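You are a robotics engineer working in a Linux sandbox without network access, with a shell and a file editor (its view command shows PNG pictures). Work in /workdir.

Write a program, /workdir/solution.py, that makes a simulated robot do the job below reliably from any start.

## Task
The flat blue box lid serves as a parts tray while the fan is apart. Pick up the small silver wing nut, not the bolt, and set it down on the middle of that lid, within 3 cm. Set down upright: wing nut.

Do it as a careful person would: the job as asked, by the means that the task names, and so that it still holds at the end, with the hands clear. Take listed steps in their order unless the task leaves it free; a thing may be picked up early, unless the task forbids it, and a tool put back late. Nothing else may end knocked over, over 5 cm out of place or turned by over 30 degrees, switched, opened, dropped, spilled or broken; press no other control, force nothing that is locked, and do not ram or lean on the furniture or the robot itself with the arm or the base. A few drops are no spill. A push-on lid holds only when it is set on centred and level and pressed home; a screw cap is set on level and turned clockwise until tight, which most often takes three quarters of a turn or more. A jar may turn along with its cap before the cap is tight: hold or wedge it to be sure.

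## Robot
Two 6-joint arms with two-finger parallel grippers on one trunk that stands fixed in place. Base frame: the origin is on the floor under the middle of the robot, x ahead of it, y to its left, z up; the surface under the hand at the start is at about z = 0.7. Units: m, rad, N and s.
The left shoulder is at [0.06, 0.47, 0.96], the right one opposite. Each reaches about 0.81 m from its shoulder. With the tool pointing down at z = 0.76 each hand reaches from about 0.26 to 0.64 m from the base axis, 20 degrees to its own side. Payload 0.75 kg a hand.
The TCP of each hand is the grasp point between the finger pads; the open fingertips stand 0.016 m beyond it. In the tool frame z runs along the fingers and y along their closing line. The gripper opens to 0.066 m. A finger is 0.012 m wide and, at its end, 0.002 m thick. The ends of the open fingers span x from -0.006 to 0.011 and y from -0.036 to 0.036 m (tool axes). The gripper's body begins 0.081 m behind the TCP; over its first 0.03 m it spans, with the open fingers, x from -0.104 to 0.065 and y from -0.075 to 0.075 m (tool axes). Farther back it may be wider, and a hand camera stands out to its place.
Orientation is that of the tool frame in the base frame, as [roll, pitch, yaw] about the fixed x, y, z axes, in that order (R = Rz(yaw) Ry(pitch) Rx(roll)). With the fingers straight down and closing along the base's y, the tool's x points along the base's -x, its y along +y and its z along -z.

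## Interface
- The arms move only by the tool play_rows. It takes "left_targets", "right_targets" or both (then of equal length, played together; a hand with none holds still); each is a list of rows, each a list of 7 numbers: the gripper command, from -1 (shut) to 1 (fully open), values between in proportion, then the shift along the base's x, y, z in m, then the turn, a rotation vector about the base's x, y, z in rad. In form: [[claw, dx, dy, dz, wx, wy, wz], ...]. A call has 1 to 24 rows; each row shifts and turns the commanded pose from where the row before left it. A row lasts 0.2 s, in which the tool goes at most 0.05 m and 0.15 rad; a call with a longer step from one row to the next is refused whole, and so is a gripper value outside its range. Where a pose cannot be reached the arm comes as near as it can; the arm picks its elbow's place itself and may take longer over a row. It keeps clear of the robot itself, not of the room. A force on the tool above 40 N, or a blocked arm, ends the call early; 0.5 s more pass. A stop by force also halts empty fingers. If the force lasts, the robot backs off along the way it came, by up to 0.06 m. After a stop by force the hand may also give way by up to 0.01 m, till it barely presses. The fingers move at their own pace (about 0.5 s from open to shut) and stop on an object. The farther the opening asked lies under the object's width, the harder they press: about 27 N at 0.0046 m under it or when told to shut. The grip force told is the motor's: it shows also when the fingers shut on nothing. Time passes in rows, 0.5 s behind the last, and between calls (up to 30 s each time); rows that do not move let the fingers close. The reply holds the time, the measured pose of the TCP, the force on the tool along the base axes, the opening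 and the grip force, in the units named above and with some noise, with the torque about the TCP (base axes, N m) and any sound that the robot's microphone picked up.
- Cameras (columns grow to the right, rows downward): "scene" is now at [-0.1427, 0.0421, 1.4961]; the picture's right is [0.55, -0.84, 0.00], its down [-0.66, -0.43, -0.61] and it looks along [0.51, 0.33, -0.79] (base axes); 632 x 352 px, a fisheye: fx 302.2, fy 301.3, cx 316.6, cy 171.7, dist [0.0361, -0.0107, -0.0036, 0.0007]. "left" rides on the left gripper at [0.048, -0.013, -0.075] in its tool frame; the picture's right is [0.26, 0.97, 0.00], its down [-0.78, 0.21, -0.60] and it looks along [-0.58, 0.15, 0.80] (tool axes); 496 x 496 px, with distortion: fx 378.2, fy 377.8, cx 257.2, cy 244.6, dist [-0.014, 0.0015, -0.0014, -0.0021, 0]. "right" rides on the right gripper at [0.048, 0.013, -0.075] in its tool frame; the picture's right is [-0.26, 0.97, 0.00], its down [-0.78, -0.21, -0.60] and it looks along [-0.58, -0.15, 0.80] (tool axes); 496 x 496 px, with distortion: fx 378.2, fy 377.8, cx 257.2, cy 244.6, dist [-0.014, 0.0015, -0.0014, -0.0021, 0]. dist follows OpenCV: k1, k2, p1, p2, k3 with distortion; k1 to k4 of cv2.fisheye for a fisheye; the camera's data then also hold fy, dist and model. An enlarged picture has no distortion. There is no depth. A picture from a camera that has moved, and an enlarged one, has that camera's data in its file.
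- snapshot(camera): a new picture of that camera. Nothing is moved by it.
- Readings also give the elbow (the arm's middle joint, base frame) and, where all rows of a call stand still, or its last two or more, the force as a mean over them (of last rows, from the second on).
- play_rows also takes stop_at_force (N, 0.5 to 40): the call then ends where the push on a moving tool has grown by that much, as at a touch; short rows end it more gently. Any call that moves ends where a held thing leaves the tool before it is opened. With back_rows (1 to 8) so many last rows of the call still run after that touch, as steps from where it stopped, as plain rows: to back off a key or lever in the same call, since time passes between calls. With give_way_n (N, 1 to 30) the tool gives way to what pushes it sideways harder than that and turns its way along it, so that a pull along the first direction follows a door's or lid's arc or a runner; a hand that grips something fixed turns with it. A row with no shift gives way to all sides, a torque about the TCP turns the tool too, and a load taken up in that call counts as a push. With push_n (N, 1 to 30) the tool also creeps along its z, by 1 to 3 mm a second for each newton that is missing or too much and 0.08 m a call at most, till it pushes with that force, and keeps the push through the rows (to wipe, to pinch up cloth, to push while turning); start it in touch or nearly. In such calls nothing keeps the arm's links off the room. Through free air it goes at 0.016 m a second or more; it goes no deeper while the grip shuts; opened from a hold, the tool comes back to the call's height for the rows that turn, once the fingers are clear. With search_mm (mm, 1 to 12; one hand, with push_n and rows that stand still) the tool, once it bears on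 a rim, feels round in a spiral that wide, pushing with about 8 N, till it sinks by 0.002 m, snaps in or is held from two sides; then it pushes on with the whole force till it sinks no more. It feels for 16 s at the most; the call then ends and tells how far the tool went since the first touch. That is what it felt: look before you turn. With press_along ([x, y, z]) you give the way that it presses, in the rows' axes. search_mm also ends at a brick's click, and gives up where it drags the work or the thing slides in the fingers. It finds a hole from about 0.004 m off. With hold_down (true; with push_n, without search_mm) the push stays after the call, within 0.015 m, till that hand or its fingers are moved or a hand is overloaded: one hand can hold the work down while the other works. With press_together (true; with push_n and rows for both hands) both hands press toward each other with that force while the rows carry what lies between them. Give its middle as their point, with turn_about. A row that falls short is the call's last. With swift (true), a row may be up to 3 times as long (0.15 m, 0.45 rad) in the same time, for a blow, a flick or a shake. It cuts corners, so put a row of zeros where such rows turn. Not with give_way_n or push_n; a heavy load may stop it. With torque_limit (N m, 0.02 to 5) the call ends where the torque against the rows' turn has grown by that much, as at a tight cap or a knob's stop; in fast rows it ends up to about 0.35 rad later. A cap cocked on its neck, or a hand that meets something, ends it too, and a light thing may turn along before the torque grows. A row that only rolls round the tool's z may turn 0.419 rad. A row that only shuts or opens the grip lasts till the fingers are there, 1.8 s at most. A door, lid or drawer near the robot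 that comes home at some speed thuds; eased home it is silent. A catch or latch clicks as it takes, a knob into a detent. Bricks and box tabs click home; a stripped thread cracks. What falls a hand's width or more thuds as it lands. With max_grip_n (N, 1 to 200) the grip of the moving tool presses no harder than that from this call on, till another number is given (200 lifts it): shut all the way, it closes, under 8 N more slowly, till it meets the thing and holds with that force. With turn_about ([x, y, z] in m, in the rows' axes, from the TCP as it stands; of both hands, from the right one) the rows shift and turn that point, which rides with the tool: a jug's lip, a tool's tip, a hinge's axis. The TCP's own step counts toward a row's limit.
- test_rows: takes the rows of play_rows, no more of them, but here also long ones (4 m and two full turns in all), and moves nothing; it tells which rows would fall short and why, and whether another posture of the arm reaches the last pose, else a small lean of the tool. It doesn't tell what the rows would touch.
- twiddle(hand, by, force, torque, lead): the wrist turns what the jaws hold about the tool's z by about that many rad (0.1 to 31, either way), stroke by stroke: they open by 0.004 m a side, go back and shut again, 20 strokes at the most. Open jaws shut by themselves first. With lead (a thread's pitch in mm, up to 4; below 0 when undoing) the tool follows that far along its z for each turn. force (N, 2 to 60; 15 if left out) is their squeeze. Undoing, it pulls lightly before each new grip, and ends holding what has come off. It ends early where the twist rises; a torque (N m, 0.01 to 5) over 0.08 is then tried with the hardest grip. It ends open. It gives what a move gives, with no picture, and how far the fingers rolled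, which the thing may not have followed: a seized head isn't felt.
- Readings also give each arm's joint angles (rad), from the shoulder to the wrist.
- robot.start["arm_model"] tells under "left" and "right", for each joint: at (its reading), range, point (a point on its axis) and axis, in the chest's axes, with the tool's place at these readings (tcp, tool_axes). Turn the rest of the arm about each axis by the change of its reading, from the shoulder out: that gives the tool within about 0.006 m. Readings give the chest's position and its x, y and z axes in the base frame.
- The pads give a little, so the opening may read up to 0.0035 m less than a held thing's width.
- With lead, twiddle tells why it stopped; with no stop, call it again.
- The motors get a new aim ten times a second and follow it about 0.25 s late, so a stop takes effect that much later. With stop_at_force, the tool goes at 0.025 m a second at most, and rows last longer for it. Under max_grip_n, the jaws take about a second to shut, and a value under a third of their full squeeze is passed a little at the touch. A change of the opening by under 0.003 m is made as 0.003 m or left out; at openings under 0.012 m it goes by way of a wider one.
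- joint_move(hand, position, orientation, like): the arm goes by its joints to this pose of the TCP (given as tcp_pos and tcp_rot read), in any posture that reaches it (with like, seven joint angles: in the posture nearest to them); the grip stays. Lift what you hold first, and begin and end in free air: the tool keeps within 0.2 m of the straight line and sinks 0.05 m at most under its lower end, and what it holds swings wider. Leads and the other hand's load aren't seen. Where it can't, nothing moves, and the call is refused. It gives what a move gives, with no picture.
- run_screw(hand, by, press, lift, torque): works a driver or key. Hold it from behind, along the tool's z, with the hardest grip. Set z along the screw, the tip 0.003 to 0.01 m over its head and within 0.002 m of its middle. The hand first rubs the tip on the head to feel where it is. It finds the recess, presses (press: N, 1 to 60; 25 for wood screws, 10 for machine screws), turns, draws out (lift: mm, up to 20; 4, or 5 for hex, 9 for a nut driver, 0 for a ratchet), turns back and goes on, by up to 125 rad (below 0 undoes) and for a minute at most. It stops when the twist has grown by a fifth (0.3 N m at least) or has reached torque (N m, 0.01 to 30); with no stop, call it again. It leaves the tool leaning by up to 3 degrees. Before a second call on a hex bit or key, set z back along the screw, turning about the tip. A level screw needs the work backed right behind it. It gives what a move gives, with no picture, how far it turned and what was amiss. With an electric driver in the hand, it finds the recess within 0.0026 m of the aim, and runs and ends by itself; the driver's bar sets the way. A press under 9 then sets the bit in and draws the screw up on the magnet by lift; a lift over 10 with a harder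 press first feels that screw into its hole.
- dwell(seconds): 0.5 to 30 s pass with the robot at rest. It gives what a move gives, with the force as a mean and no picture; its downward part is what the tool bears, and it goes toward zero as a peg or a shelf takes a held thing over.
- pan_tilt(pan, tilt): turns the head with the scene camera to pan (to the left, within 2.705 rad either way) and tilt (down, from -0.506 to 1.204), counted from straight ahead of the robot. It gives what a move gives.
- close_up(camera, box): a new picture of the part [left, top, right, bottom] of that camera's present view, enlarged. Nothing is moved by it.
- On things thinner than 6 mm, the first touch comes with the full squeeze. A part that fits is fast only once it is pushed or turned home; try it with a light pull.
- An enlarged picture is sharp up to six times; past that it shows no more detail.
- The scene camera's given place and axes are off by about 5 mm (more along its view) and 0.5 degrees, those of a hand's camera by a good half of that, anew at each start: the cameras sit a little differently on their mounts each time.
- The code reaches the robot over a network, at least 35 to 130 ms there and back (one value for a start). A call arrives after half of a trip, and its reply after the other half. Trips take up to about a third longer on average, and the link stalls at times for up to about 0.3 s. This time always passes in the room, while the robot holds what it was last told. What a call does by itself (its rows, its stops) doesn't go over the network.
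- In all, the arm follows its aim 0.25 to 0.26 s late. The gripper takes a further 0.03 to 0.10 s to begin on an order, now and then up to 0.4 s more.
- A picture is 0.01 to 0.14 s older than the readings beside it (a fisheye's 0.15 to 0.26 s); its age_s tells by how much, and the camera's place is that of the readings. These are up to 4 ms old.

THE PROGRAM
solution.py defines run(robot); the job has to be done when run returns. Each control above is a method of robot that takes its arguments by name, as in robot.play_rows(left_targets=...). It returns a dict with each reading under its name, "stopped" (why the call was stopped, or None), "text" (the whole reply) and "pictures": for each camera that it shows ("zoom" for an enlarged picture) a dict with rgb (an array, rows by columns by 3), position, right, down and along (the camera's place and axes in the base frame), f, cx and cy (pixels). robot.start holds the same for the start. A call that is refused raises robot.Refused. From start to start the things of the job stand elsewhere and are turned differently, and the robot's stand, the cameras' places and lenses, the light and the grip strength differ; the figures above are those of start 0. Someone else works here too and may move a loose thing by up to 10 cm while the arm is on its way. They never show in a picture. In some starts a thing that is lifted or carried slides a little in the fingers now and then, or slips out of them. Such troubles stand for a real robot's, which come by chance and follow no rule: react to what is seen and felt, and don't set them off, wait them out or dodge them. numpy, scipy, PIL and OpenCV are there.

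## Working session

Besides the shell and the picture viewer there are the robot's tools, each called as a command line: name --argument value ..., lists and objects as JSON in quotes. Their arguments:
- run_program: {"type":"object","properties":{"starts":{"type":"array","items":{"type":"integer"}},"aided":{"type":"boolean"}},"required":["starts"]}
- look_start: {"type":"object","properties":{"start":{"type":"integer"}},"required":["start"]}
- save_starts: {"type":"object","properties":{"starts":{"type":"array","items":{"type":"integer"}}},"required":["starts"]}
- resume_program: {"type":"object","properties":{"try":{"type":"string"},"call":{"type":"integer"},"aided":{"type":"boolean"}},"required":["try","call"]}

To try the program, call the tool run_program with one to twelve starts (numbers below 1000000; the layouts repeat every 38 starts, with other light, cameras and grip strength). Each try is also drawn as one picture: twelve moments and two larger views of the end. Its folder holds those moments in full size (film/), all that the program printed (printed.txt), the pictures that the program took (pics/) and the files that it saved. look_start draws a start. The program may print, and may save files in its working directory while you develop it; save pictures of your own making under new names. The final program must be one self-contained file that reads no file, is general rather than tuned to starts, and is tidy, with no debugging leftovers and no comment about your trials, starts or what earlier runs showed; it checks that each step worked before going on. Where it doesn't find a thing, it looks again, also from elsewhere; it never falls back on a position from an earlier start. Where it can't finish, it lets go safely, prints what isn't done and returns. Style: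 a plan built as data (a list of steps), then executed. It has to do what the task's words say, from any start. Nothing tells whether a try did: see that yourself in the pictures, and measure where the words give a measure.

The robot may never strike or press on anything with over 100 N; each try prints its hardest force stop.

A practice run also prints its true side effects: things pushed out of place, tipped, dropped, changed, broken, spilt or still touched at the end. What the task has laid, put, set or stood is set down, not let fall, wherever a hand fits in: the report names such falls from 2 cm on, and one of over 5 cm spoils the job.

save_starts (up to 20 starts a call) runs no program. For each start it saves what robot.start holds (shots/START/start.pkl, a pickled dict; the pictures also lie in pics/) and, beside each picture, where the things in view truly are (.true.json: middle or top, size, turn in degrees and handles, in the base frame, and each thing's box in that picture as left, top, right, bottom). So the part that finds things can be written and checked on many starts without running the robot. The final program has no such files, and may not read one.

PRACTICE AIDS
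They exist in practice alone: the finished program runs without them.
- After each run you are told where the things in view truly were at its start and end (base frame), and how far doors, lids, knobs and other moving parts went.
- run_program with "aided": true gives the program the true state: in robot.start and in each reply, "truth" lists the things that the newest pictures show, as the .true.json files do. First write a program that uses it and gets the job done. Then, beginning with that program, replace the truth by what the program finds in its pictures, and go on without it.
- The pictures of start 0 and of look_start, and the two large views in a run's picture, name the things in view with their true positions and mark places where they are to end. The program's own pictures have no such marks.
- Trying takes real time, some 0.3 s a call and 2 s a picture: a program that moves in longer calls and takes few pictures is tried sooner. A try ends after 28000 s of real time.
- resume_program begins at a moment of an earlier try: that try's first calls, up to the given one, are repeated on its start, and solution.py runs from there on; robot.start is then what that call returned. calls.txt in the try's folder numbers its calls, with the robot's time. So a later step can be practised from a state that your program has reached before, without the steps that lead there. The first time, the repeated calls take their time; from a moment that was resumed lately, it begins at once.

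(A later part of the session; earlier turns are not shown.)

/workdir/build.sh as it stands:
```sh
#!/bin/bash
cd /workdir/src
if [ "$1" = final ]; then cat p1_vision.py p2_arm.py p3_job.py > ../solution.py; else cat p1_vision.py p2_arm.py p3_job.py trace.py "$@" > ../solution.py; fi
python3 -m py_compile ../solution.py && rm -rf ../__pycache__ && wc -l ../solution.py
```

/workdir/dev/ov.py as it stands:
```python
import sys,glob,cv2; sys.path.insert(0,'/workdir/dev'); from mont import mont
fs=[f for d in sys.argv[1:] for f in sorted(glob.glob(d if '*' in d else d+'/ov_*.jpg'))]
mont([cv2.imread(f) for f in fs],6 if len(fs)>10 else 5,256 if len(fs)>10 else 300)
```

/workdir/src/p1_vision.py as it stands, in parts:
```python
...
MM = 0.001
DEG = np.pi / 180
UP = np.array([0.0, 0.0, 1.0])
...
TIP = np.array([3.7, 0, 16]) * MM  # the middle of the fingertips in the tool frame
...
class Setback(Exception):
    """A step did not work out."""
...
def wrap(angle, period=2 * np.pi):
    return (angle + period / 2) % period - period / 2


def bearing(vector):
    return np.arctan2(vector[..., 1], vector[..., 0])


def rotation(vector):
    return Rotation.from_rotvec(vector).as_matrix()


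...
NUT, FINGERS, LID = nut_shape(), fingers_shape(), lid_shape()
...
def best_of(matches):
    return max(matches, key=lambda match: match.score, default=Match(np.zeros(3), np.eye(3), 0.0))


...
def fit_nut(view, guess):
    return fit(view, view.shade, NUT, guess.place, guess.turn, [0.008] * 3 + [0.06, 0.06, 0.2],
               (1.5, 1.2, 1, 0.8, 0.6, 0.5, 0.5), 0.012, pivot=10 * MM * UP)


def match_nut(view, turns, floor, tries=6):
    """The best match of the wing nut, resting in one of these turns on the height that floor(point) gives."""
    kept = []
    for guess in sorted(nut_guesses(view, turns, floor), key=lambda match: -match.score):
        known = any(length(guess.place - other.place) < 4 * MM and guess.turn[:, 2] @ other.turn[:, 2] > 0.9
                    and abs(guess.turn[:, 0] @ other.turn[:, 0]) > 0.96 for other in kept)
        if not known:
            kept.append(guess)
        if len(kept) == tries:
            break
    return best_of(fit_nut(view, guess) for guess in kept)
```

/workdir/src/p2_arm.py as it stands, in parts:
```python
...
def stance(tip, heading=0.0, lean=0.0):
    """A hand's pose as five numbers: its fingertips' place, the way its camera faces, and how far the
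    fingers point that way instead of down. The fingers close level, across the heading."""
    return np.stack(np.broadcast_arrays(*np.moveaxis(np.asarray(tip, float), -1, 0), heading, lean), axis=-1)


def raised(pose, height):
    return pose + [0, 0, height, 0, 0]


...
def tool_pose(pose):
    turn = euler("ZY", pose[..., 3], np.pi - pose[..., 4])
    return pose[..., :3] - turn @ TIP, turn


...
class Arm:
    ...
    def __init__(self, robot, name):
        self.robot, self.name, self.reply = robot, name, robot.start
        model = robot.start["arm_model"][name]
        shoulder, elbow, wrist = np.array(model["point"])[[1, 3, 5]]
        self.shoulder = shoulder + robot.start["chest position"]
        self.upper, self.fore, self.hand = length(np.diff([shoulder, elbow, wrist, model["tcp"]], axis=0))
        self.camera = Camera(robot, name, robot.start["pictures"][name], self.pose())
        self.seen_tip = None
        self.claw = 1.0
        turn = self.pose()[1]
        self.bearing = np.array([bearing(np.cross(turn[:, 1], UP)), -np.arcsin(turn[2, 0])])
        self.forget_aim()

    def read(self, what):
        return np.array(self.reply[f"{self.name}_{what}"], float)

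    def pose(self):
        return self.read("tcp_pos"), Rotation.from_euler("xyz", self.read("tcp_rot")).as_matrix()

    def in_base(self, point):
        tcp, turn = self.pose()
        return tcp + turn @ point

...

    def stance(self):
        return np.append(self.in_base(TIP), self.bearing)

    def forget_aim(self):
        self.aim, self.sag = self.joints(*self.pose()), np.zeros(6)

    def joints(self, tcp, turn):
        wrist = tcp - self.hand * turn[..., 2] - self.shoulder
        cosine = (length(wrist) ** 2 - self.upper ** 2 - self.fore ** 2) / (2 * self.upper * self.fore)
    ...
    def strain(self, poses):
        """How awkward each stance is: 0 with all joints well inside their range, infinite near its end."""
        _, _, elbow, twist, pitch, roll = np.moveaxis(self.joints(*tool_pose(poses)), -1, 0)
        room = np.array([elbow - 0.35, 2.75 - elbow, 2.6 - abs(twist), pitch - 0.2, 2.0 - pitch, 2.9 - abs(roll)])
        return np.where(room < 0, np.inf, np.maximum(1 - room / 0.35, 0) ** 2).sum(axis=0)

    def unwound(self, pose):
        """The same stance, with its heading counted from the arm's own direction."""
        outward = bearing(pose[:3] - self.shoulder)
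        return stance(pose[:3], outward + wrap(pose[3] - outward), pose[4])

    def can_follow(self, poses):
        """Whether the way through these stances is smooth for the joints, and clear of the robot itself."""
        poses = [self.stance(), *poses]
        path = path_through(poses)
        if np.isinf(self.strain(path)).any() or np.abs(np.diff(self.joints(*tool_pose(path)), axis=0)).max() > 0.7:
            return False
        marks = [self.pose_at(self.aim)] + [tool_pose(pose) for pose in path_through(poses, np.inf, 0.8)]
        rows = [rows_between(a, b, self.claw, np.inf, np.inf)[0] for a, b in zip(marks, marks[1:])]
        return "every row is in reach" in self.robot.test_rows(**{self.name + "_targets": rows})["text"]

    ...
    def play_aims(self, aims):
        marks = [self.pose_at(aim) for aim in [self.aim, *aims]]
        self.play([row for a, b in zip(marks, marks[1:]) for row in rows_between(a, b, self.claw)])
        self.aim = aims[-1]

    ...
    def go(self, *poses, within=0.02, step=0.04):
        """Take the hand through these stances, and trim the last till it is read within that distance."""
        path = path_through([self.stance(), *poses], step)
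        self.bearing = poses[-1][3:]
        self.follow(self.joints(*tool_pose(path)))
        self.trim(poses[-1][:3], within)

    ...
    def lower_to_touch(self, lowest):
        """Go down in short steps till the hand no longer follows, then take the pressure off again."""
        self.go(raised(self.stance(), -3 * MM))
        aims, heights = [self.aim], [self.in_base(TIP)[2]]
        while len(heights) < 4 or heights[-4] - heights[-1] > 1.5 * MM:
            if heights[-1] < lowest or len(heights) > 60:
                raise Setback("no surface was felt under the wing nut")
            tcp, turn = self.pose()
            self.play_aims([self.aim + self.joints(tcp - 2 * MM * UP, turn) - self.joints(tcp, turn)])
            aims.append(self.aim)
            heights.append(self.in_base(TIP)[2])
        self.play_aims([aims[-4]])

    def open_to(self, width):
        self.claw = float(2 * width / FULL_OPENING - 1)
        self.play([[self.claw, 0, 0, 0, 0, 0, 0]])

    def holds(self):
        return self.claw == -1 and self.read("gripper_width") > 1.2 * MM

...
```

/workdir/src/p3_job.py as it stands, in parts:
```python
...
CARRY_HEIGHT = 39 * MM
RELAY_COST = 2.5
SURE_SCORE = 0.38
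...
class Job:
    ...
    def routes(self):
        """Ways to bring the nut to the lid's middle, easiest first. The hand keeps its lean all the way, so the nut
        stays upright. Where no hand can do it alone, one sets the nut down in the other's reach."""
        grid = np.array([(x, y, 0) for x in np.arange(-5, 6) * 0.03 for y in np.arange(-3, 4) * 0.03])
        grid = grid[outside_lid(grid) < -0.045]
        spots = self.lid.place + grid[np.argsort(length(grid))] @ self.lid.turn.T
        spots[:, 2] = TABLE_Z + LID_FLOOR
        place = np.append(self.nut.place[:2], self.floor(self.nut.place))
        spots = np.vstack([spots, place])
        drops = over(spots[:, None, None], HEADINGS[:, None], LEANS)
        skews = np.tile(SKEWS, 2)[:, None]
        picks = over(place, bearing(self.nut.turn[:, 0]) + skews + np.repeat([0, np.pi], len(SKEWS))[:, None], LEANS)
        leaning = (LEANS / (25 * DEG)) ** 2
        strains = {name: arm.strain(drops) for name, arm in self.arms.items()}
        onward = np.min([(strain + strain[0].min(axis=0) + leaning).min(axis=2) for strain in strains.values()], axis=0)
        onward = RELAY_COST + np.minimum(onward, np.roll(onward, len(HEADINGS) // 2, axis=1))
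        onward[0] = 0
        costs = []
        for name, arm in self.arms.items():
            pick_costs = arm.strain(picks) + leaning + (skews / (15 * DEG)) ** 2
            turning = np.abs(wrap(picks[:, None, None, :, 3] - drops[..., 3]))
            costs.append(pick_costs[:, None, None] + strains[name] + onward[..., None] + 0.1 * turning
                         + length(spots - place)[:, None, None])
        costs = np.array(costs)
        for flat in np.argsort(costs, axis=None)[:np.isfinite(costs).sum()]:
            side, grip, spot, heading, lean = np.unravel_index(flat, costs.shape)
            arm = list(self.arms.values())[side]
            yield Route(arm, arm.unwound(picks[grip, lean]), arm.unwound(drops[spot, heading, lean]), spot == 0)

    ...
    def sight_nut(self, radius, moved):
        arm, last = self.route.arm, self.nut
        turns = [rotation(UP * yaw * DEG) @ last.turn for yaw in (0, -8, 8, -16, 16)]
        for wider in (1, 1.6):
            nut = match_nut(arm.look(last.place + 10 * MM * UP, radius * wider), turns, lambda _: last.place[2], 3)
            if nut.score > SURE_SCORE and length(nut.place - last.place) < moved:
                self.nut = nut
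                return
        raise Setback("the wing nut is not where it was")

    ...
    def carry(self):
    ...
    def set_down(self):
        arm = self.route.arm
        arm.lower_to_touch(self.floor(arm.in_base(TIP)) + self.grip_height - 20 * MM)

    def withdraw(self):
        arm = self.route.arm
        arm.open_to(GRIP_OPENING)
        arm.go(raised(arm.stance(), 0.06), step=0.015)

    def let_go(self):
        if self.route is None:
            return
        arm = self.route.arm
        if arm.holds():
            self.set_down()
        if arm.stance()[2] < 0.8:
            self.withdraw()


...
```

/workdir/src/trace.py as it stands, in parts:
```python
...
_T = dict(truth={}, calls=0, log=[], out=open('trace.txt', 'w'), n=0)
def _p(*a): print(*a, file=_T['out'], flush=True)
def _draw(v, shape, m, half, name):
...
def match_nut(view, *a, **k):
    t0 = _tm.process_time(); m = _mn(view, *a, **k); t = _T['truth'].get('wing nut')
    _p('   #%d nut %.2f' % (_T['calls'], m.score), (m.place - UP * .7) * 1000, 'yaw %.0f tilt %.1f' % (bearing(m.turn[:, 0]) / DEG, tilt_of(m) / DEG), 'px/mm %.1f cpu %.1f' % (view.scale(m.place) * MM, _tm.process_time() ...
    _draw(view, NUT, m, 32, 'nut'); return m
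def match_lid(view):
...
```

```bash
cd /workdir; for s in 3 33; do echo $s; grep -E "nut 0|==.*(find the wing|hover|grip)|!!|route " runs/013_start$s/trace.txt | cut -c1-140; done; python3 dev/ov.py 'runs/013_start3/ov_0[0-9]*nut.jpg' 'runs/013_start9/ov_0[2-5]*nut.jpg' 'runs/013_start9/ov_071*'
```

```text
3
== find the wing nut #5
   #6 nut 0.19 [ 406.  -295.    -0.4] yaw 170 tilt 1.7 px/mm 1.8 cpu 1.2 ([0.234, -0.121, 0.71], -177.0, 0)
   #7 nut 0.24 [304.9  56.7  19.2] yaw 114 tilt 0.7 px/mm 1.9 cpu 1.3 ([0.234, -0.121, 0.71], -177.0, 0)
   #8 nut 0.27 [ 406.4 -295.7    0.3] yaw 35 tilt 0.9 px/mm 1.7 cpu 1.4 ([0.234, -0.121, 0.71], -177.0, 0)
   #9 nut 0.21 [ 856.8 -283.3    0. ] yaw 143 tilt 0.9 px/mm 1.6 cpu 1.2 ([0.234, -0.121, 0.71], -177.0, 0)
   #12 nut 0.32 [ 402.9 -312.6   -2.2] yaw 79 tilt 4.0 px/mm 1.1 cpu 2.2 ([0.234, -0.121, 0.71], -177.0, 0)
   #13 nut 0.31 [ 405.1 -313.    -2.1] yaw 126 tilt 3.4 px/mm 4.8 cpu 0.3 ([0.234, -0.121, 0.71], -177.0, 0)
   #17 nut 0.34 [ 404.1 -301.     5.2] yaw 22 tilt 0.8 px/mm 1.3 cpu 3.0 ([0.234, -0.121, 0.71], -177.0, 0)
   #18 nut 0.24 [ 406.4 -301.5   -1.2] yaw 15 tilt 3.2 px/mm 4.1 cpu 0.3 ([0.234, -0.121, 0.71], -177.0, 0)
   #22 nut 0.25 [327.1  15.   18.6] yaw 112 tilt 2.2 px/mm 1.5 cpu 2.8 ([0.234, -0.121, 0.71], -177.0, 0)
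   #23 nut 0.24 [345.3  31.4  19.4] yaw 172 tilt 0.7 px/mm 4.5 cpu 0.3 ([0.234, -0.121, 0.71], -177.0, 0)
   #28 nut 0.40 [ 236.1 -126.6   -1.5] yaw -2 tilt 0.7 px/mm 1.5 cpu 1.9 ([0.234, -0.121, 0.71], -177.0, 0)
   #29 nut 0.51 [ 236.9 -126.8   -0.5] yaw -1 tilt 1.2 px/mm 4.4 cpu 0.3 ([0.234, -0.121, 0.71], -177.0, 0)
== choose a hand and a route #31
   route right (0.237 -0.127 h179 l30) -> (0.327 0.155 h75 l30) final=True
== hover over the wing nut #37
   #41 nut 0.35 [ 236.3 -125.9   -0.7] yaw 2 tilt 1.5 px/mm 3.6 cpu 0.3 ([0.234, -0.121, 0.71], -177.0, 0)
   #42 nut 0.34 [ 234.4 -126.8   -1.6] yaw -18 tilt 2.3 px/mm 2.3 cpu 0.4 ([0.234, -0.121, 0.71], -177.0, 0)
!! Setback('the wing nut is not where it was')
== find the wing nut #47
   #48 nut 0.25 [ 405.  -298.1    0.9] yaw 149 tilt 3.5 px/mm 1.6 cpu 1.1 ([0.234, -0.121, 0.71], -177.0, 0)
   #49 nut 0.22 [ 406.4 -295.6    0.9] yaw 36 tilt 1.1 px/mm 1.8 cpu 1.2 ([0.234, -0.121, 0.71], -177.0, 0)
   #50 nut 0.25 [508.2  41.2  18.4] yaw 155 tilt 1.6 px/mm 1.7 cpu 1.3 ([0.234, -0.121, 0.71], -177.0, 0)
   #51 nut 0.27 [ 407.  -296.1    0.4] yaw 38 tilt 1.2 px/mm 1.7 cpu 1.5 ([0.234, -0.121, 0.71], -177.0, 0)
   #52 nut 0.23 [ 856.  -283.     0.2] yaw 145 tilt 1.8 px/mm 1.6 cpu 1.2 ([0.234, -0.121, 0.71], -177.0, 0)
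   #55 nut 0.34 [ 232.1 -125.6    0.1] yaw 3 tilt 2.1 px/mm 1.4 cpu 2.4 ([0.234, -0.121, 0.71], -177.0, 0)
   #56 nut 0.44 [ 232.3 -125.9   -0.1] yaw 4 tilt 0.7 px/mm 4.6 cpu 0.3 ([0.234, -0.121, 0.71], -177.0, 0)
== choose a hand and a route #57
   route right (0.232 -0.126 h184 l30) -> (0.327 0.155 h75 l30) final=True
== hover over the wing nut #60
   #64 nut 0.44 [ 234.8 -127.3   -1.3] yaw 1 tilt 1.7 px/mm 3.7 cpu 0.4 ([0.234, -0.121, 0.71], -177.0, 0)
   #66 nut 0.51 [ 234.3 -126.7   -1.7] yaw 1 tilt 2.2 px/mm 6.1 cpu 0.2 ([0.234, -0.121, 0.71], -177.0, 0)
   #68 nut 0.44 [ 233.3 -126.4   -2.2] yaw 4 tilt 5.0 px/mm 6.0 cpu 0.3 ([0.234, -0.121, 0.71], -177.0, 0)
   #76 nut 0.43 [ 236.8 -126.8   -0.2] yaw -11 tilt 4.3 px/mm 6.2 cpu 0.2 ([0.234, -0.121, 0.71], -177.0, 0)
   #83 nut 0.36 [ 233.6 -125.9   -2. ] yaw -27 tilt 3.3 px/mm 5.7 cpu 0.3 ([0.234, -0.121, 0.71], -177.0, 0)
   #84 nut 0.38 [ 237.9 -126.5    0.4] yaw 5 tilt 6.8 px/mm 3.7 cpu 0.5 ([0.234, -0.121, 0.71], -177.0, 0)
!! Setback('the wing nut is not where it was')
== find the wing nut #89
   #90 nut 0.25 [ 405.5 -298.1    0.7] yaw 2 tilt 0.4 px/mm 1.6 cpu 1.3 ([0.234, -0.121, 0.71], -177.0, 0)
   #91 nut 0.20 [ 406.2 -295.7    0. ] yaw 55 tilt 1.3 px/mm 1.8 cpu 1.3 ([0.234, -0.121, 0.71], -177.0, 0)
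   #92 nut 0.23 [302.8  57.4  19.3] yaw 109 tilt 0.7 px/mm 1.9 cpu 1.3 ([0.234, -0.121, 0.71], -177.0, 0)
   #93 nut 0.27 [ 406.9 -296.4    0.2] yaw -1 tilt 1.3 px/mm 1.7 cpu 1.3 ([0.234, -0.121, 0.71], -177.0, 0)
   #94 nut 0.23 [ 850.9 -277.2    0.1] yaw 27 tilt 1.2 px/mm 1.6 cpu 1.4 ([0.234, -0.121, 0.71], -177.0, 0)
   #97 nut 0.34 [ 232.4 -125.6    0.8] yaw 4 tilt 1.2 px/mm 1.4 cpu 2.8 ([0.234, -0.121, 0.71], -177.0, 0)
   #98 nut 0.43 [ 232.2 -126.1   -0.5] yaw 4 tilt 0.6 px/mm 4.6 cpu 0.4 ([0.234, -0.121, 0.71], -177.0, 0)
== choose a hand and a route #99
   route right (0.232 -0.126 h184 l30) -> (0.327 0.155 h75 l30) final=True
== hover over the wing nut #102
   #106 nut 0.43 [ 234.9 -127.3   -1. ] yaw 1 tilt 1.7 px/mm 3.7 cpu 0.4 ([0.234, -0.121, 0.71], -177.0, 0)
   #108 nut 0.53 [ 234.3 -126.9   -1.7] yaw 1 tilt 2.1 px/mm 6.1 cpu 0.2 ([0.234, -0.121, 0.71], -177.0, 0)
   #110 nut 0.43 [ 234.3 -126.3   -1.7] yaw 9 tilt 0.5 px/mm 6.0 cpu 0.2 ([0.234, -0.121, 0.71], -177.0, 0)
   #112 nut 0.53 [ 234.7 -126.4   -1.4] yaw 1 tilt 1.6 px/mm 6.0 cpu 0.2 ([0.234, -0.121, 0.71], -177.0, 0)
== grip the hub #112
== find the wing nut #135
   #136 nut 0.48 [317.9 155.2  18. ] yaw 77 tilt 1.3 px/mm 1.8 cpu 1.4 ([0.325, 0.16, 0.729], 77.0, 0)
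33
== find the wing nut #5
   #6 nut 0.32 [236.8   8.1   0.1] yaw 148 tilt 0.9 px/mm 2.0 cpu 1.1 ([0.238, 0.0, 0.71], -32.0, 0)
   #7 nut 0.27 [242.8 122.1  -0.1] yaw 112 tilt 1.8 px/mm 2.0 cpu 1.2 ([0.238, 0.0, 0.71], -32.0, 0)
   #8 nut 0.27 [ 264.1 -306.8    0.9] yaw 119 tilt 0.3 px/mm 1.9 cpu 1.5 ([0.238, 0.0, 0.71], -32.0, 0)
   #9 nut 0.20 [788.6 -73.4  -0.6] yaw 17 tilt 1.6 px/mm 1.7 cpu 1.1 ([0.238, 0.0, 0.71], -32.0, 0)
   #12 nut 0.35 [234.5  -1.6  -0. ] yaw 146 tilt 1.1 px/mm 1.5 cpu 2.8 ([0.238, 0.0, 0.71], -32.0, 0)
   #13 nut 0.44 [234.7  -2.5   1.8] yaw 145 tilt 2.3 px/mm 5.0 cpu 0.3 ([0.238, 0.0, 0.71], -32.0, 0)
== choose a hand and a route #14
   route left (0.235 -0.002 h-215 l20) -> (0.536 0.012 h-45 l20) final=True
== hover over the wing nut #22
   #26 nut 0.36 [175.6  62.2   4.6] yaw 140 tilt 3.0 px/mm 2.5 cpu 0.3 ([0.199, -0.056, 0.71], -36.0, 0)
   #27 nut 0.53 [194.6 -59.8  -4.6] yaw 145 tilt 0.5 px/mm 2.2 cpu 0.5 ([0.199, -0.056, 0.71], -36.0, 0)
!! Setback('the wing nut is not where it was')
== find the wing nut #32
   #33 nut 0.27 [243.2 121.6  -0.4] yaw 113 tilt 0.9 px/mm 1.8 cpu 1.0 ([0.199, -0.056, 0.71], -36.0, 0)
   #34 nut 0.25 [ 356.8 -201.3   -0.2] yaw 153 tilt 1.8 px/mm 1.9 cpu 1.0 ([0.199, -0.056, 0.71], -36.0, 0)
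   #35 nut 0.28 [241.2 124.8   0.2] yaw 108 tilt 1.3 px/mm 2.0 cpu 1.2 ([0.199, -0.056, 0.71], -36.0, 0)
   #36 nut 0.30 [ 263.9 -307.1    0.8] yaw 123 tilt 1.5 px/mm 1.9 cpu 1.4 ([0.199, -0.056, 0.71], -36.0, 0)
   #37 nut 0.23 [ 439.2 -173.2   -1.4] yaw 142 tilt 0.4 px/mm 2.0 cpu 1.3 ([0.199, -0.056, 0.71], -36.0, 0)
   #40 nut 0.26 [327.8 -20.1   0.3] yaw 6 tilt 1.0 px/mm 1.4 cpu 2.5 ([0.199, -0.056, 0.71], -36.0, 0)
   #41 nut 0.26 [326.9 -19.5   0.6] yaw 5 tilt 1.4 px/mm 4.4 cpu 0.3 ([0.199, -0.056, 0.71], -36.0, 0)
   #45 nut 0.22 [ 249.7 -323.    -4.4] yaw 170 tilt 0.9 px/mm 1.3 cpu 2.7 ([0.199, -0.056, 0.71], -36.0, 0)
   #46 nut 0.22 [ 244.4 -320.2    0.4] yaw 32 tilt 1.5 px/mm 4.6 cpu 0.3 ([0.199, -0.056, 0.71], -36.0, 0)
   #50 nut 0.33 [380.2  89.8   2.2] yaw 174 tilt 1.5 px/mm 1.3 cpu 2.5 ([0.199, -0.056, 0.71], -36.0, 0)
   #51 nut 0.31 [371.5  90.3   3.7] yaw 174 tilt 2.0 px/mm 4.3 cpu 0.4 ([0.199, -0.056, 0.71], -36.0, 0)
   #56 nut 0.58 [201.6 -53.8  -0.3] yaw 141 tilt 1.5 px/mm 1.3 cpu 2.1 ([0.199, -0.056, 0.71], -36.0, 0)
   #57 nut 0.54 [203.1 -54.6   2.9] yaw 141 tilt 1.9 px/mm 4.3 cpu 0.4 ([0.199, -0.056, 0.71], -36.0, 0)
== choose a hand and a route #59
   route right (0.203 -0.055 h153 l35) -> (0.536 0.012 h60 l35) final=True
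== hover over the wing nut #95
   #99 nut 0.44 [203.4 -56.8   3.8] yaw 141 tilt 1.3 px/mm 3.6 cpu 0.4 ([0.199, -0.056, 0.71], -36.0, 0)
   #102 nut 0.55 [203.9 -57.2   3.6] yaw 141 tilt 2.1 px/mm 6.2 cpu 0.2 ([0.199, -0.056, 0.71], -36.0, 0)
   #106 nut 0.59 [204.1 -57.2   3.2] yaw 141 tilt 1.5 px/mm 6.0 cpu 0.3 ([0.199, -0.056, 0.71], -36.0, 0)
   #109 nut 0.43 [204.4 -57.4   3.5] yaw 149 tilt 1.4 px/mm 6.0 cpu 0.3 ([0.199, -0.056, 0.71], -36.0, 0)
== grip the hub #109
== find the wing nut #136
   #137 nut 0.46 [534.7  21.8  18. ] yaw 62 tilt 2.1 px/mm 1.8 cpu 1.4 ([0.538, 0.013, 0.729], -116.0, 0)
```

View /workdir/dev/v.png

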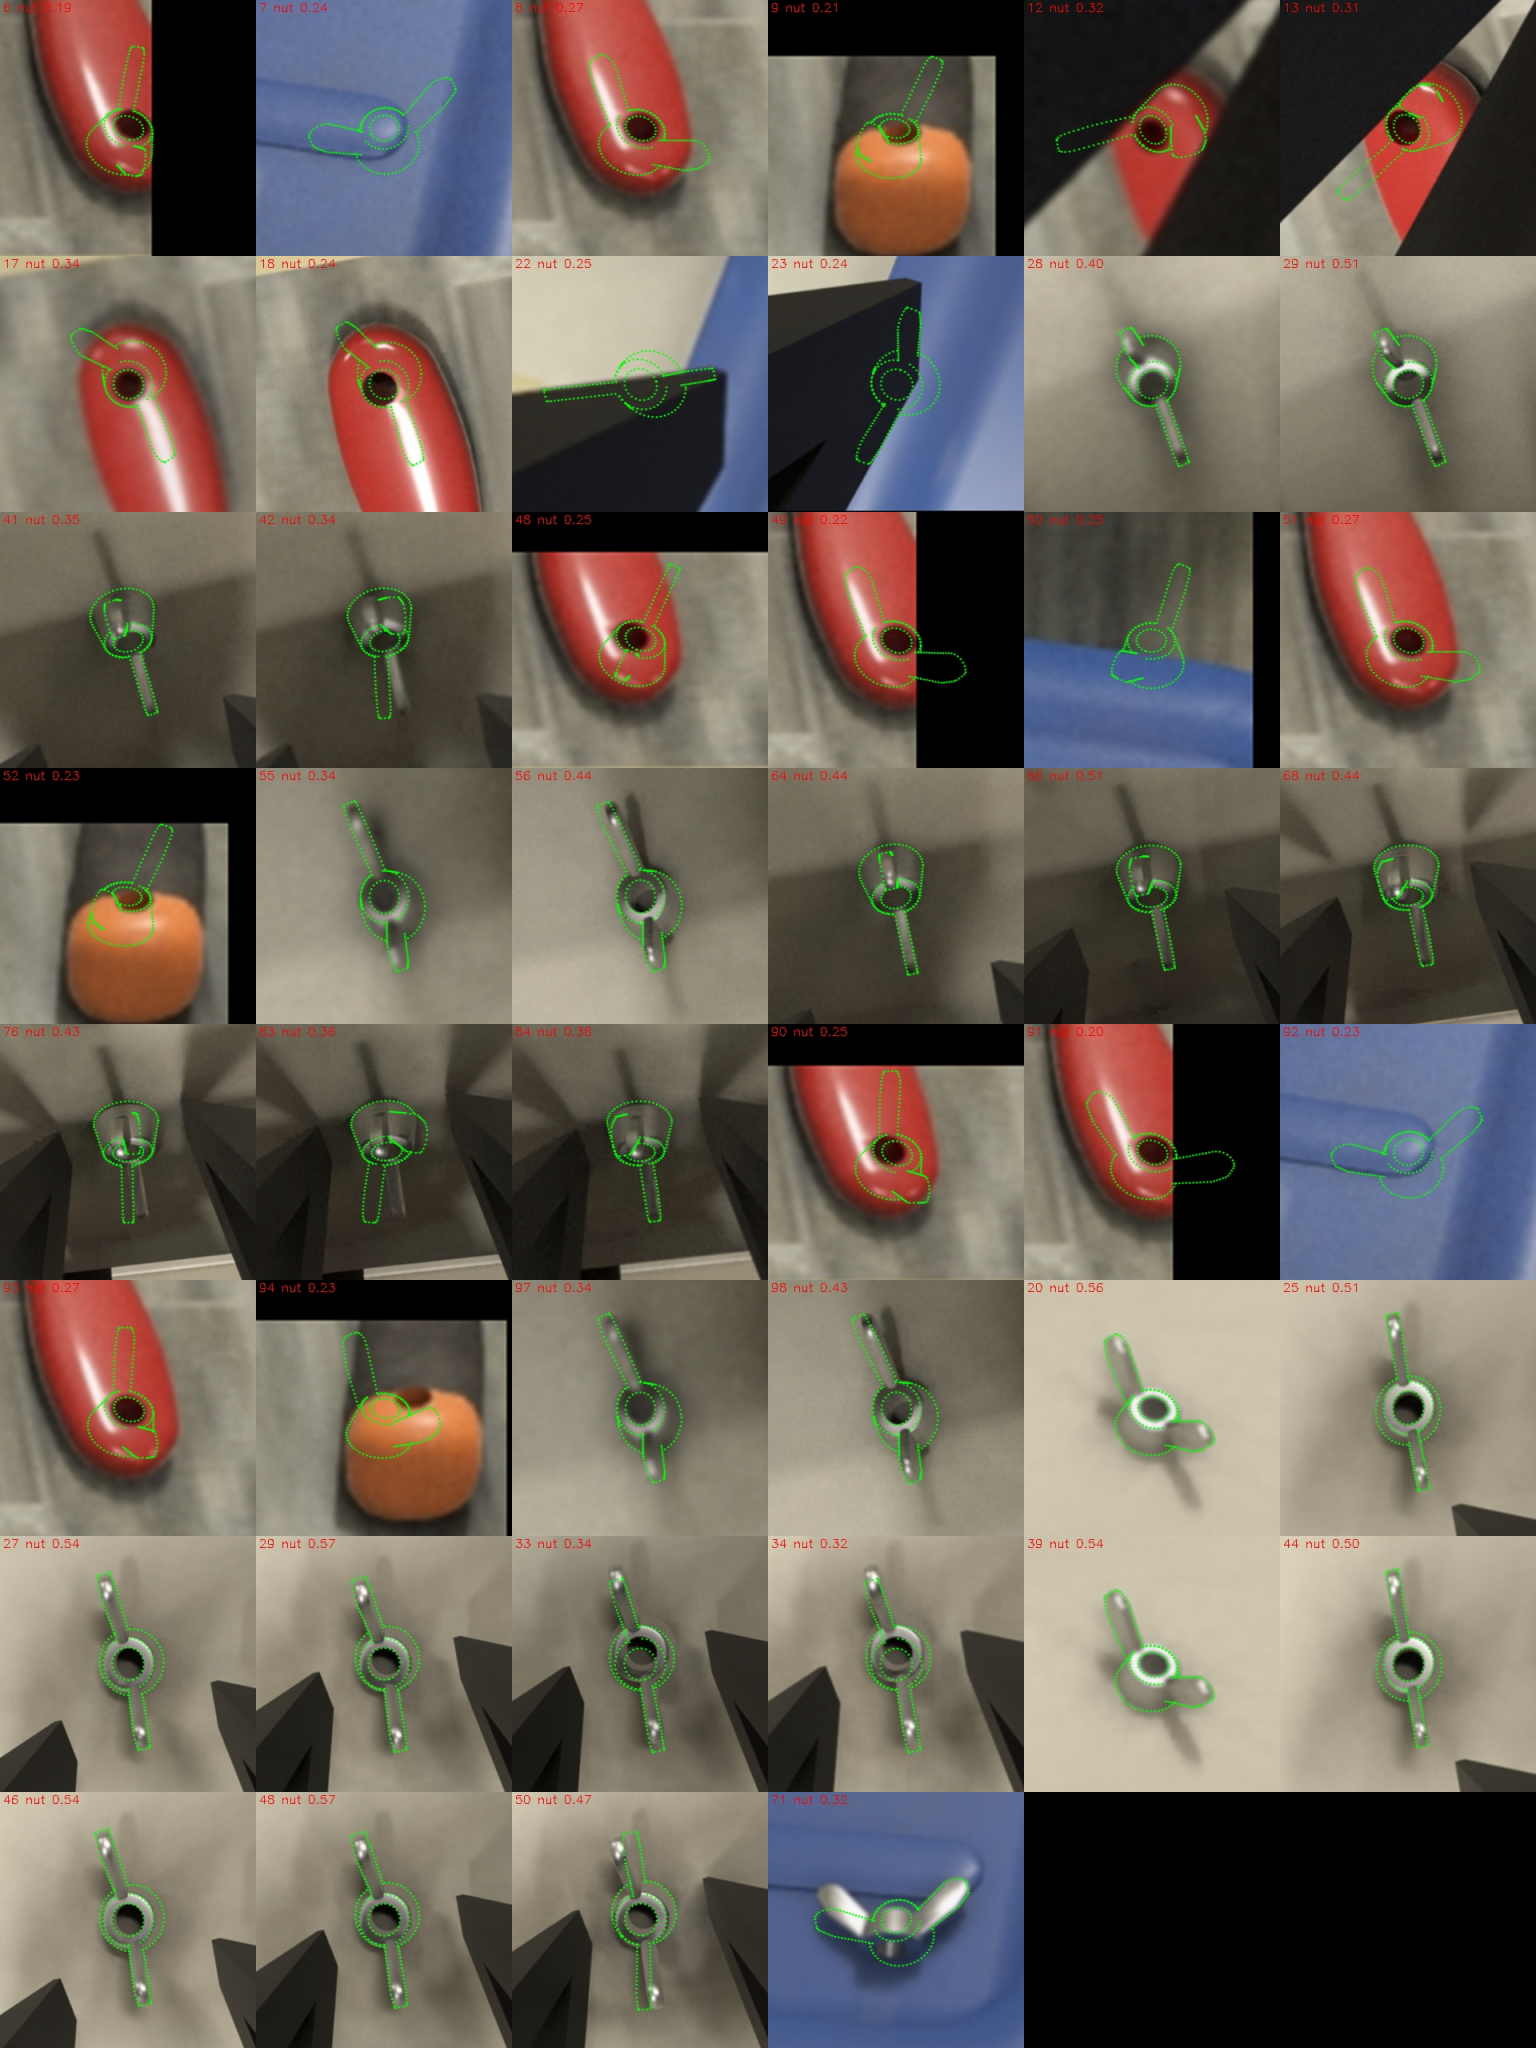

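```bash
cd /workdir/src; cat > /workdir/dev/ed.py <<'E'
def sub(f,a,b):
    f='/workdir/src/'+f; s=open(f).read(); assert s.count(a)==1,(f,a,s.count(a)); open(f,'w').write(s.replace(a,b))
def between(f,a,b,new):
    f='/workdir/src/'+f; s=open(f).read(); assert s.count(a)==1,(f,a,s.count(a)); i=s.index(a); j=s.index(b,i+1) if b else len(s); open(f,'w').write(s[:i]+new+s[j:])
E
cd /workdir/dev; python3 - <<'E'
from ed import *
A='p2_arm.py'; J='p3_job.py'
between(A,'''        turn = self.pose()[1]
        self.bearing''','''    def read(''','''        self.forget_aim()
        self.shoulder_end = self.aim[1] + model["range"][1][1] - model["at"][1]

''')
between(A,'''    def stance(self):''','''    def forget_aim''','''    def stance(self):
        tcp, turn = self.pose()
        waist, _, _, twist, pitch, roll = self.joints(tcp, turn)
        wound = waist - roll - twist * np.cos(pitch)
        heading = wound + wrap(bearing(np.cross(turn[:, 1], UP)) - wound)
        return stance(self.in_base(TIP), heading, -np.arcsin(turn[2, 0]))

''')
between(A,'''        _, _, elbow, twist''','''    def unwound''','''        _, shoulder, elbow, twist, pitch, roll = np.moveaxis(self.joints(*tool_pose(poses)), -1, 0)
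        room = np.array([2 * (self.shoulder_end - 0.11 - shoulder), elbow - 0.68, 2.75 - elbow,
                         2.6 - abs(twist), pitch - 0.2, 2.0 - pitch, 2.9 - abs(roll)])
        return np.where(room < 0, np.inf, np.maximum(1 - room / 0.35, 0) ** 2).sum(axis=0)

''')
sub(A,'''        self.bearing = poses[-1][3:]
''','')
sub(A,'''np.isinf(self.strain(path)).any() or np.abs(np.diff(self.joints(*tool_pose(path)), axis=0)).max() > 0.7''','''np.isinf(self.strain(path)).any() or (np.abs(np.diff(self.joints(*tool_pose(path)), axis=0)) > 0.7).any()''')
between(A,'''        self.go(raised(self.stance(), -3 * MM))''','''    def open_to''','''        self.go(raised(self.stance(), -3 * MM))
        aims, heights, free_forces = [self.aim], [self.in_base(TIP)[2]], []
        while heights[-1] > lowest and len(heights) < 50:
            tcp, turn = self.pose()
            self.play_aims([self.aim + self.joints(tcp - 2 * MM * UP, turn) - self.joints(tcp, turn)])
            aims.append(self.aim)
            heights.append(self.in_base(TIP)[2])
            force = self.read("ft_force")[2]
            if heights[-2] - heights[-1] > 1.2 * MM:
                free_forces.append(force)
            stalled = len(heights) > 3 and heights[-4] - heights[-1] < 2 * MM
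            if stalled and force > np.median(free_forces or [10]) + 4:
                return self.play_aims([aims[-4]])
        raise Setback("no surface was felt under the wing nut")

''')
sub(J,'''        if arm.holds():
            self.set_down()
        if arm.stance()[2] < 0.8:
            self.withdraw()
''','''        for needed, action in ((arm.holds(), self.set_down), (arm.stance()[2] < 0.8, self.withdraw)):
            try:
                if needed:
                    action()
            except (Setback, self.robot.Refused) as trouble:
                print(f"While letting go: {trouble}.")
''')
sub(J,'''turns, lambda _: last.place[2], 3)
''','''turns, lambda _: last.place[2], 3, last)
''')
sub('p1_vision.py','''def match_nut(view, turns, floor, tries=6):''','''def match_nut(view, turns, floor, tries=6, last=None):''')
sub('p1_vision.py','''    return best_of(fit_nut(view, guess) for guess in kept)
''','''    best = best_of(fit_nut(view, guess) for guess in kept + [last] if guess)
    swung = [best._replace(turn=rotation(UP * yaw * DEG) @ best.turn) for yaw in (-20, -10, 0, 10, 20)]
    return best_of([best] + [fit_nut(view, guess) for guess in swung])
''')
sub('trace.py',"    _draw(view, NUT, m, 32, 'nut'); return m","    _T.setdefault('nuts', []).append(dict(call=_T['calls'], m=tuple(m), truth=t, last=tuple(a[3]) if len(a) > 3 else None)); _pk.dump(_T['nuts'], open('nuts.pkl', 'wb'))\n    _draw(view, NUT, m, 32, 'nut'); return m")
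E
cd ..; ./build.sh final; cd dev; python3 b2.py | tail -32 | cut -c1-130; cd ..; ./build.sh
```

```text
808 ../solution.py
0 129.0  | r (0.384 -0.197 h-51 l-15)->(0.354 0.034 h-90 l-15) 0.1s
1 37.0  | r (0.310 -0.155 h37 l0)->(0.194 0.042 h30 l0) | l (0.194 0.042 h-150 l0)->(0.304 0.178 h-150 l0) 0.2s
2 43.0  | r (0.287 -0.137 h43 l0)->(0.308 -0.003 h45 l0) | l (0.308 -0.003 h45 l0)->(0.314 0.172 h45 l0) 0.2s
3 -177.0  | r (0.234 -0.121 h3 l-10)->(0.170 0.096 h-75 l-10) | l (0.170 0.096 h-75 l0)->(0.333 0.159 h-75 l0) 0.2s
4 -119.0  | l (0.306 -0.066 h61 l-20)->(0.305 0.276 h60 l-20) 0.1s
5 131.0  | r (0.297 -0.158 h-49 l-15)->(0.226 0.097 h-75 l-15) | l (0.226 0.097 h-75 l0)->(0.390 0.157 h-75 l0) 0.2s
6 37.0  | r (0.283 -0.175 h37 l0)->(0.291 -0.013 h45 l0) | l (0.291 -0.013 h45 l-5)->(0.427 0.057 h90 l-5) 0.2s
7 -111.0  | l (0.337 -0.093 h-99 l30)->(0.353 0.161 h-105 l30) 0.1s
8 80.0  | r (0.370 -0.169 h80 l0)->(0.296 0.003 h75 l0) | l (0.296 0.003 h-105 l0)->(0.357 0.140 h-105 l0) 0.2s
9 27.0  | r (0.342 -0.120 h27 l0)->(0.342 -0.120 h-60 l0) | l (0.342 -0.120 h-60 l30)->(0.489 0.213 h-75 l30) 0.2s
10 178.0  | l (0.273 -0.073 h-14 l20)->(0.374 0.169 h15 l20) 0.1s
11 88.0  | r (0.349 -0.151 h-92 l0)->(0.300 0.007 h-75 l0) | l (0.300 0.007 h-75 l0)->(0.404 0.119 h-75 l0) 0.2s
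12 17.0  | r (0.356 -0.107 h197 l-10)->(0.230 0.083 h225 l-10) | l (0.230 0.083 h-135 l0)->(0.368 0.141 h-135 l0) 0.2s
13 -34.0  | r (0.459 -0.104 h146 l-5)->(0.305 0.030 h210 l-5) | l (0.305 0.030 h-150 l0)->(0.441 0.140 h-150 l0) 0.2s
14 177.0  | r (0.240 -0.207 h-3 l-10)->(0.340 0.038 h-90 l-10) 0.1s
15 137.0  | r (0.318 -0.166 h-43 l-5)->(0.340 -0.007 h-60 l-5) | l (0.340 -0.007 h-60 l5)->(0.455 0.125 h-60 l5) 0.2s
16 -163.0  | r (0.356 -0.173 h17 l5)->(0.292 0.012 h15 l5) | l (0.292 0.012 h-165 l0)->(0.407 0.108 h-165 l0) 0.2s
17 -156.0  | r (0.335 -0.168 h24 l5)->(0.300 0.012 h30 l5) | l (0.300 0.012 h30 l0)->(0.361 0.149 h30 l0) 0.2s
18 171.0  | l (0.245 -0.060 h-189 l-10)->(0.380 0.225 h-165 l-10) 0.1s
19 -76.0  | r (0.403 -0.214 h-76 l-15)->(0.338 0.045 h-90 l-15) 0.1s
20 151.0  | r (0.297 -0.132 h-29 l-15)->(0.319 0.067 h-90 l-15) 0.1s
21 166.0  | l (0.368 -0.060 h-26 l25)->(0.333 0.203 h15 l25) 0.1s
22 -89.0  | r (0.438 -0.151 h-89 l-5)->(0.330 0.009 h-90 l-5) | l (0.330 0.009 h90 l0)->(0.376 0.152 h90 l0) 0.2s
23 -89.0  | l (0.362 -0.101 h-89 l35)->(0.397 0.131 h-90 l35) 0.1s
24 -45.0  | r (0.277 -0.151 h-45 l0)->(0.286 -0.008 h-45 l0) | l (0.286 -0.008 h-45 l0)->(0.368 0.147 h-45 l0) 0.2s
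27 5.0  | r (0.425 -0.044 h5 l20)->(0.211 0.123 h75 l20) | l (0.211 0.123 h-105 l0)->(0.366 0.205 h-105 l0) 0.2s
28 9.0  | r (0.312 -0.074 h9 l0)->(0.312 -0.074 h-45 l0) | l (0.312 -0.074 h-45 l20)->(0.324 0.235 h30 l20) 0.2s
29 9.0  | r (0.315 -0.197 h9 l-20)->(0.333 0.088 h225 l-20) 0.1s
32 75.0  | r (0.406 -0.136 h75 l10)->(0.260 0.061 h75 l10) | l (0.260 0.061 h75 l0)->(0.364 0.134 h75 l0) 0.2s
33 -32.0  | l (0.238 0.000 h-32 l35)->(0.540 0.002 h-45 l35) 0.1s
36 -13.0  | l (0.305 -0.024 h-193 l-5)->(0.368 0.183 h-195 l-5) 0.1s
37 4.0  | r (0.417 -0.139 h184 l-5)->(0.378 -0.019 h-90 l-5) | l (0.378 -0.019 h90 l-15)->(0.465 0.133 h90 l-15) 0.2s
878 ../solution.py
```

```bash
cd /workdir/dev; python3 - <<'E'
from ed import *
J='p3_job.py'
sub(J,'''        spots = np.vstack([spots, place])
''','''        spots = np.vstack([spots[:1], spots[spots[:, 0] > IN_THE_OPEN], place])
''')
sub(J,'''RELAY_COST =''','''IN_THE_OPEN = 0.29  # nearer to the robot, its own body hides the table and cramps the hands
RELAY_COST =''')
E
cat >> /workdir/src/trace.py <<'E'
_print = print
def print(*a, **k):
    _p('PRINT', *a, ) if 'file' not in k else None
    if 'file' in k or not str(a[0]).startswith(('route', 'width', 'calls')): _print(*a, **k)
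E
cat > /workdir/dev/sm.py <<'E'
import sys,glob,re,pickle,numpy as np
for d in sorted(sum([glob.glob('/workdir/runs/%s_*'%a) for a in sys.argv[1:]],[]),key=lambda d:(d.split('/')[-1][:3],int(d.split('start')[1]))):
    t=open(d+'/trace.txt').read(); out=[]
    for l in t.split('\n'):
        if l.startswith('PRINT'):
            l=l[6:]
            m=re.match(r'route (\w)\w+ \((\S+) (\S+) (h\S+) (l\S+)\) -> \((\S+) (\S+) (h\S+) ',l)
            out.append('[%s %s,%s %s %s>%s,%s %s]'%m.groups() if m else 'w'+l.split()[1] if l.startswith('width') else l.replace('the wing nut','nut').replace('from the middle of the lid','')[:90])
    zs=[]
    for seg in re.findall(r'== carry.*?== set it',t,re.S):
        z=[float(x)*1000-710 for x in re.findall(r'true wing nut \[\S+, \S+, (\S+)\]',seg)]; w=re.findall(r' w (\S+) F',seg)
        if len(z)>2: zs.append('z%.0f-%.0f w%s'%(min(z[1:]),max(z),w[-1]))
    F=max(np.linalg.norm([float(x) for x in f.split()]) for f in re.findall(r' F \[([^\]]*)\]',t))
    sc=[float(x) for x in re.findall(r'fingers (0\.\d+)',t)]
    print(d.split('/')[-1],' '.join(out),zs,'Fmax %.0f'%F,'fing',sc)
E
cd ..; ./build.sh
```

```text
883 ../solution.py
```

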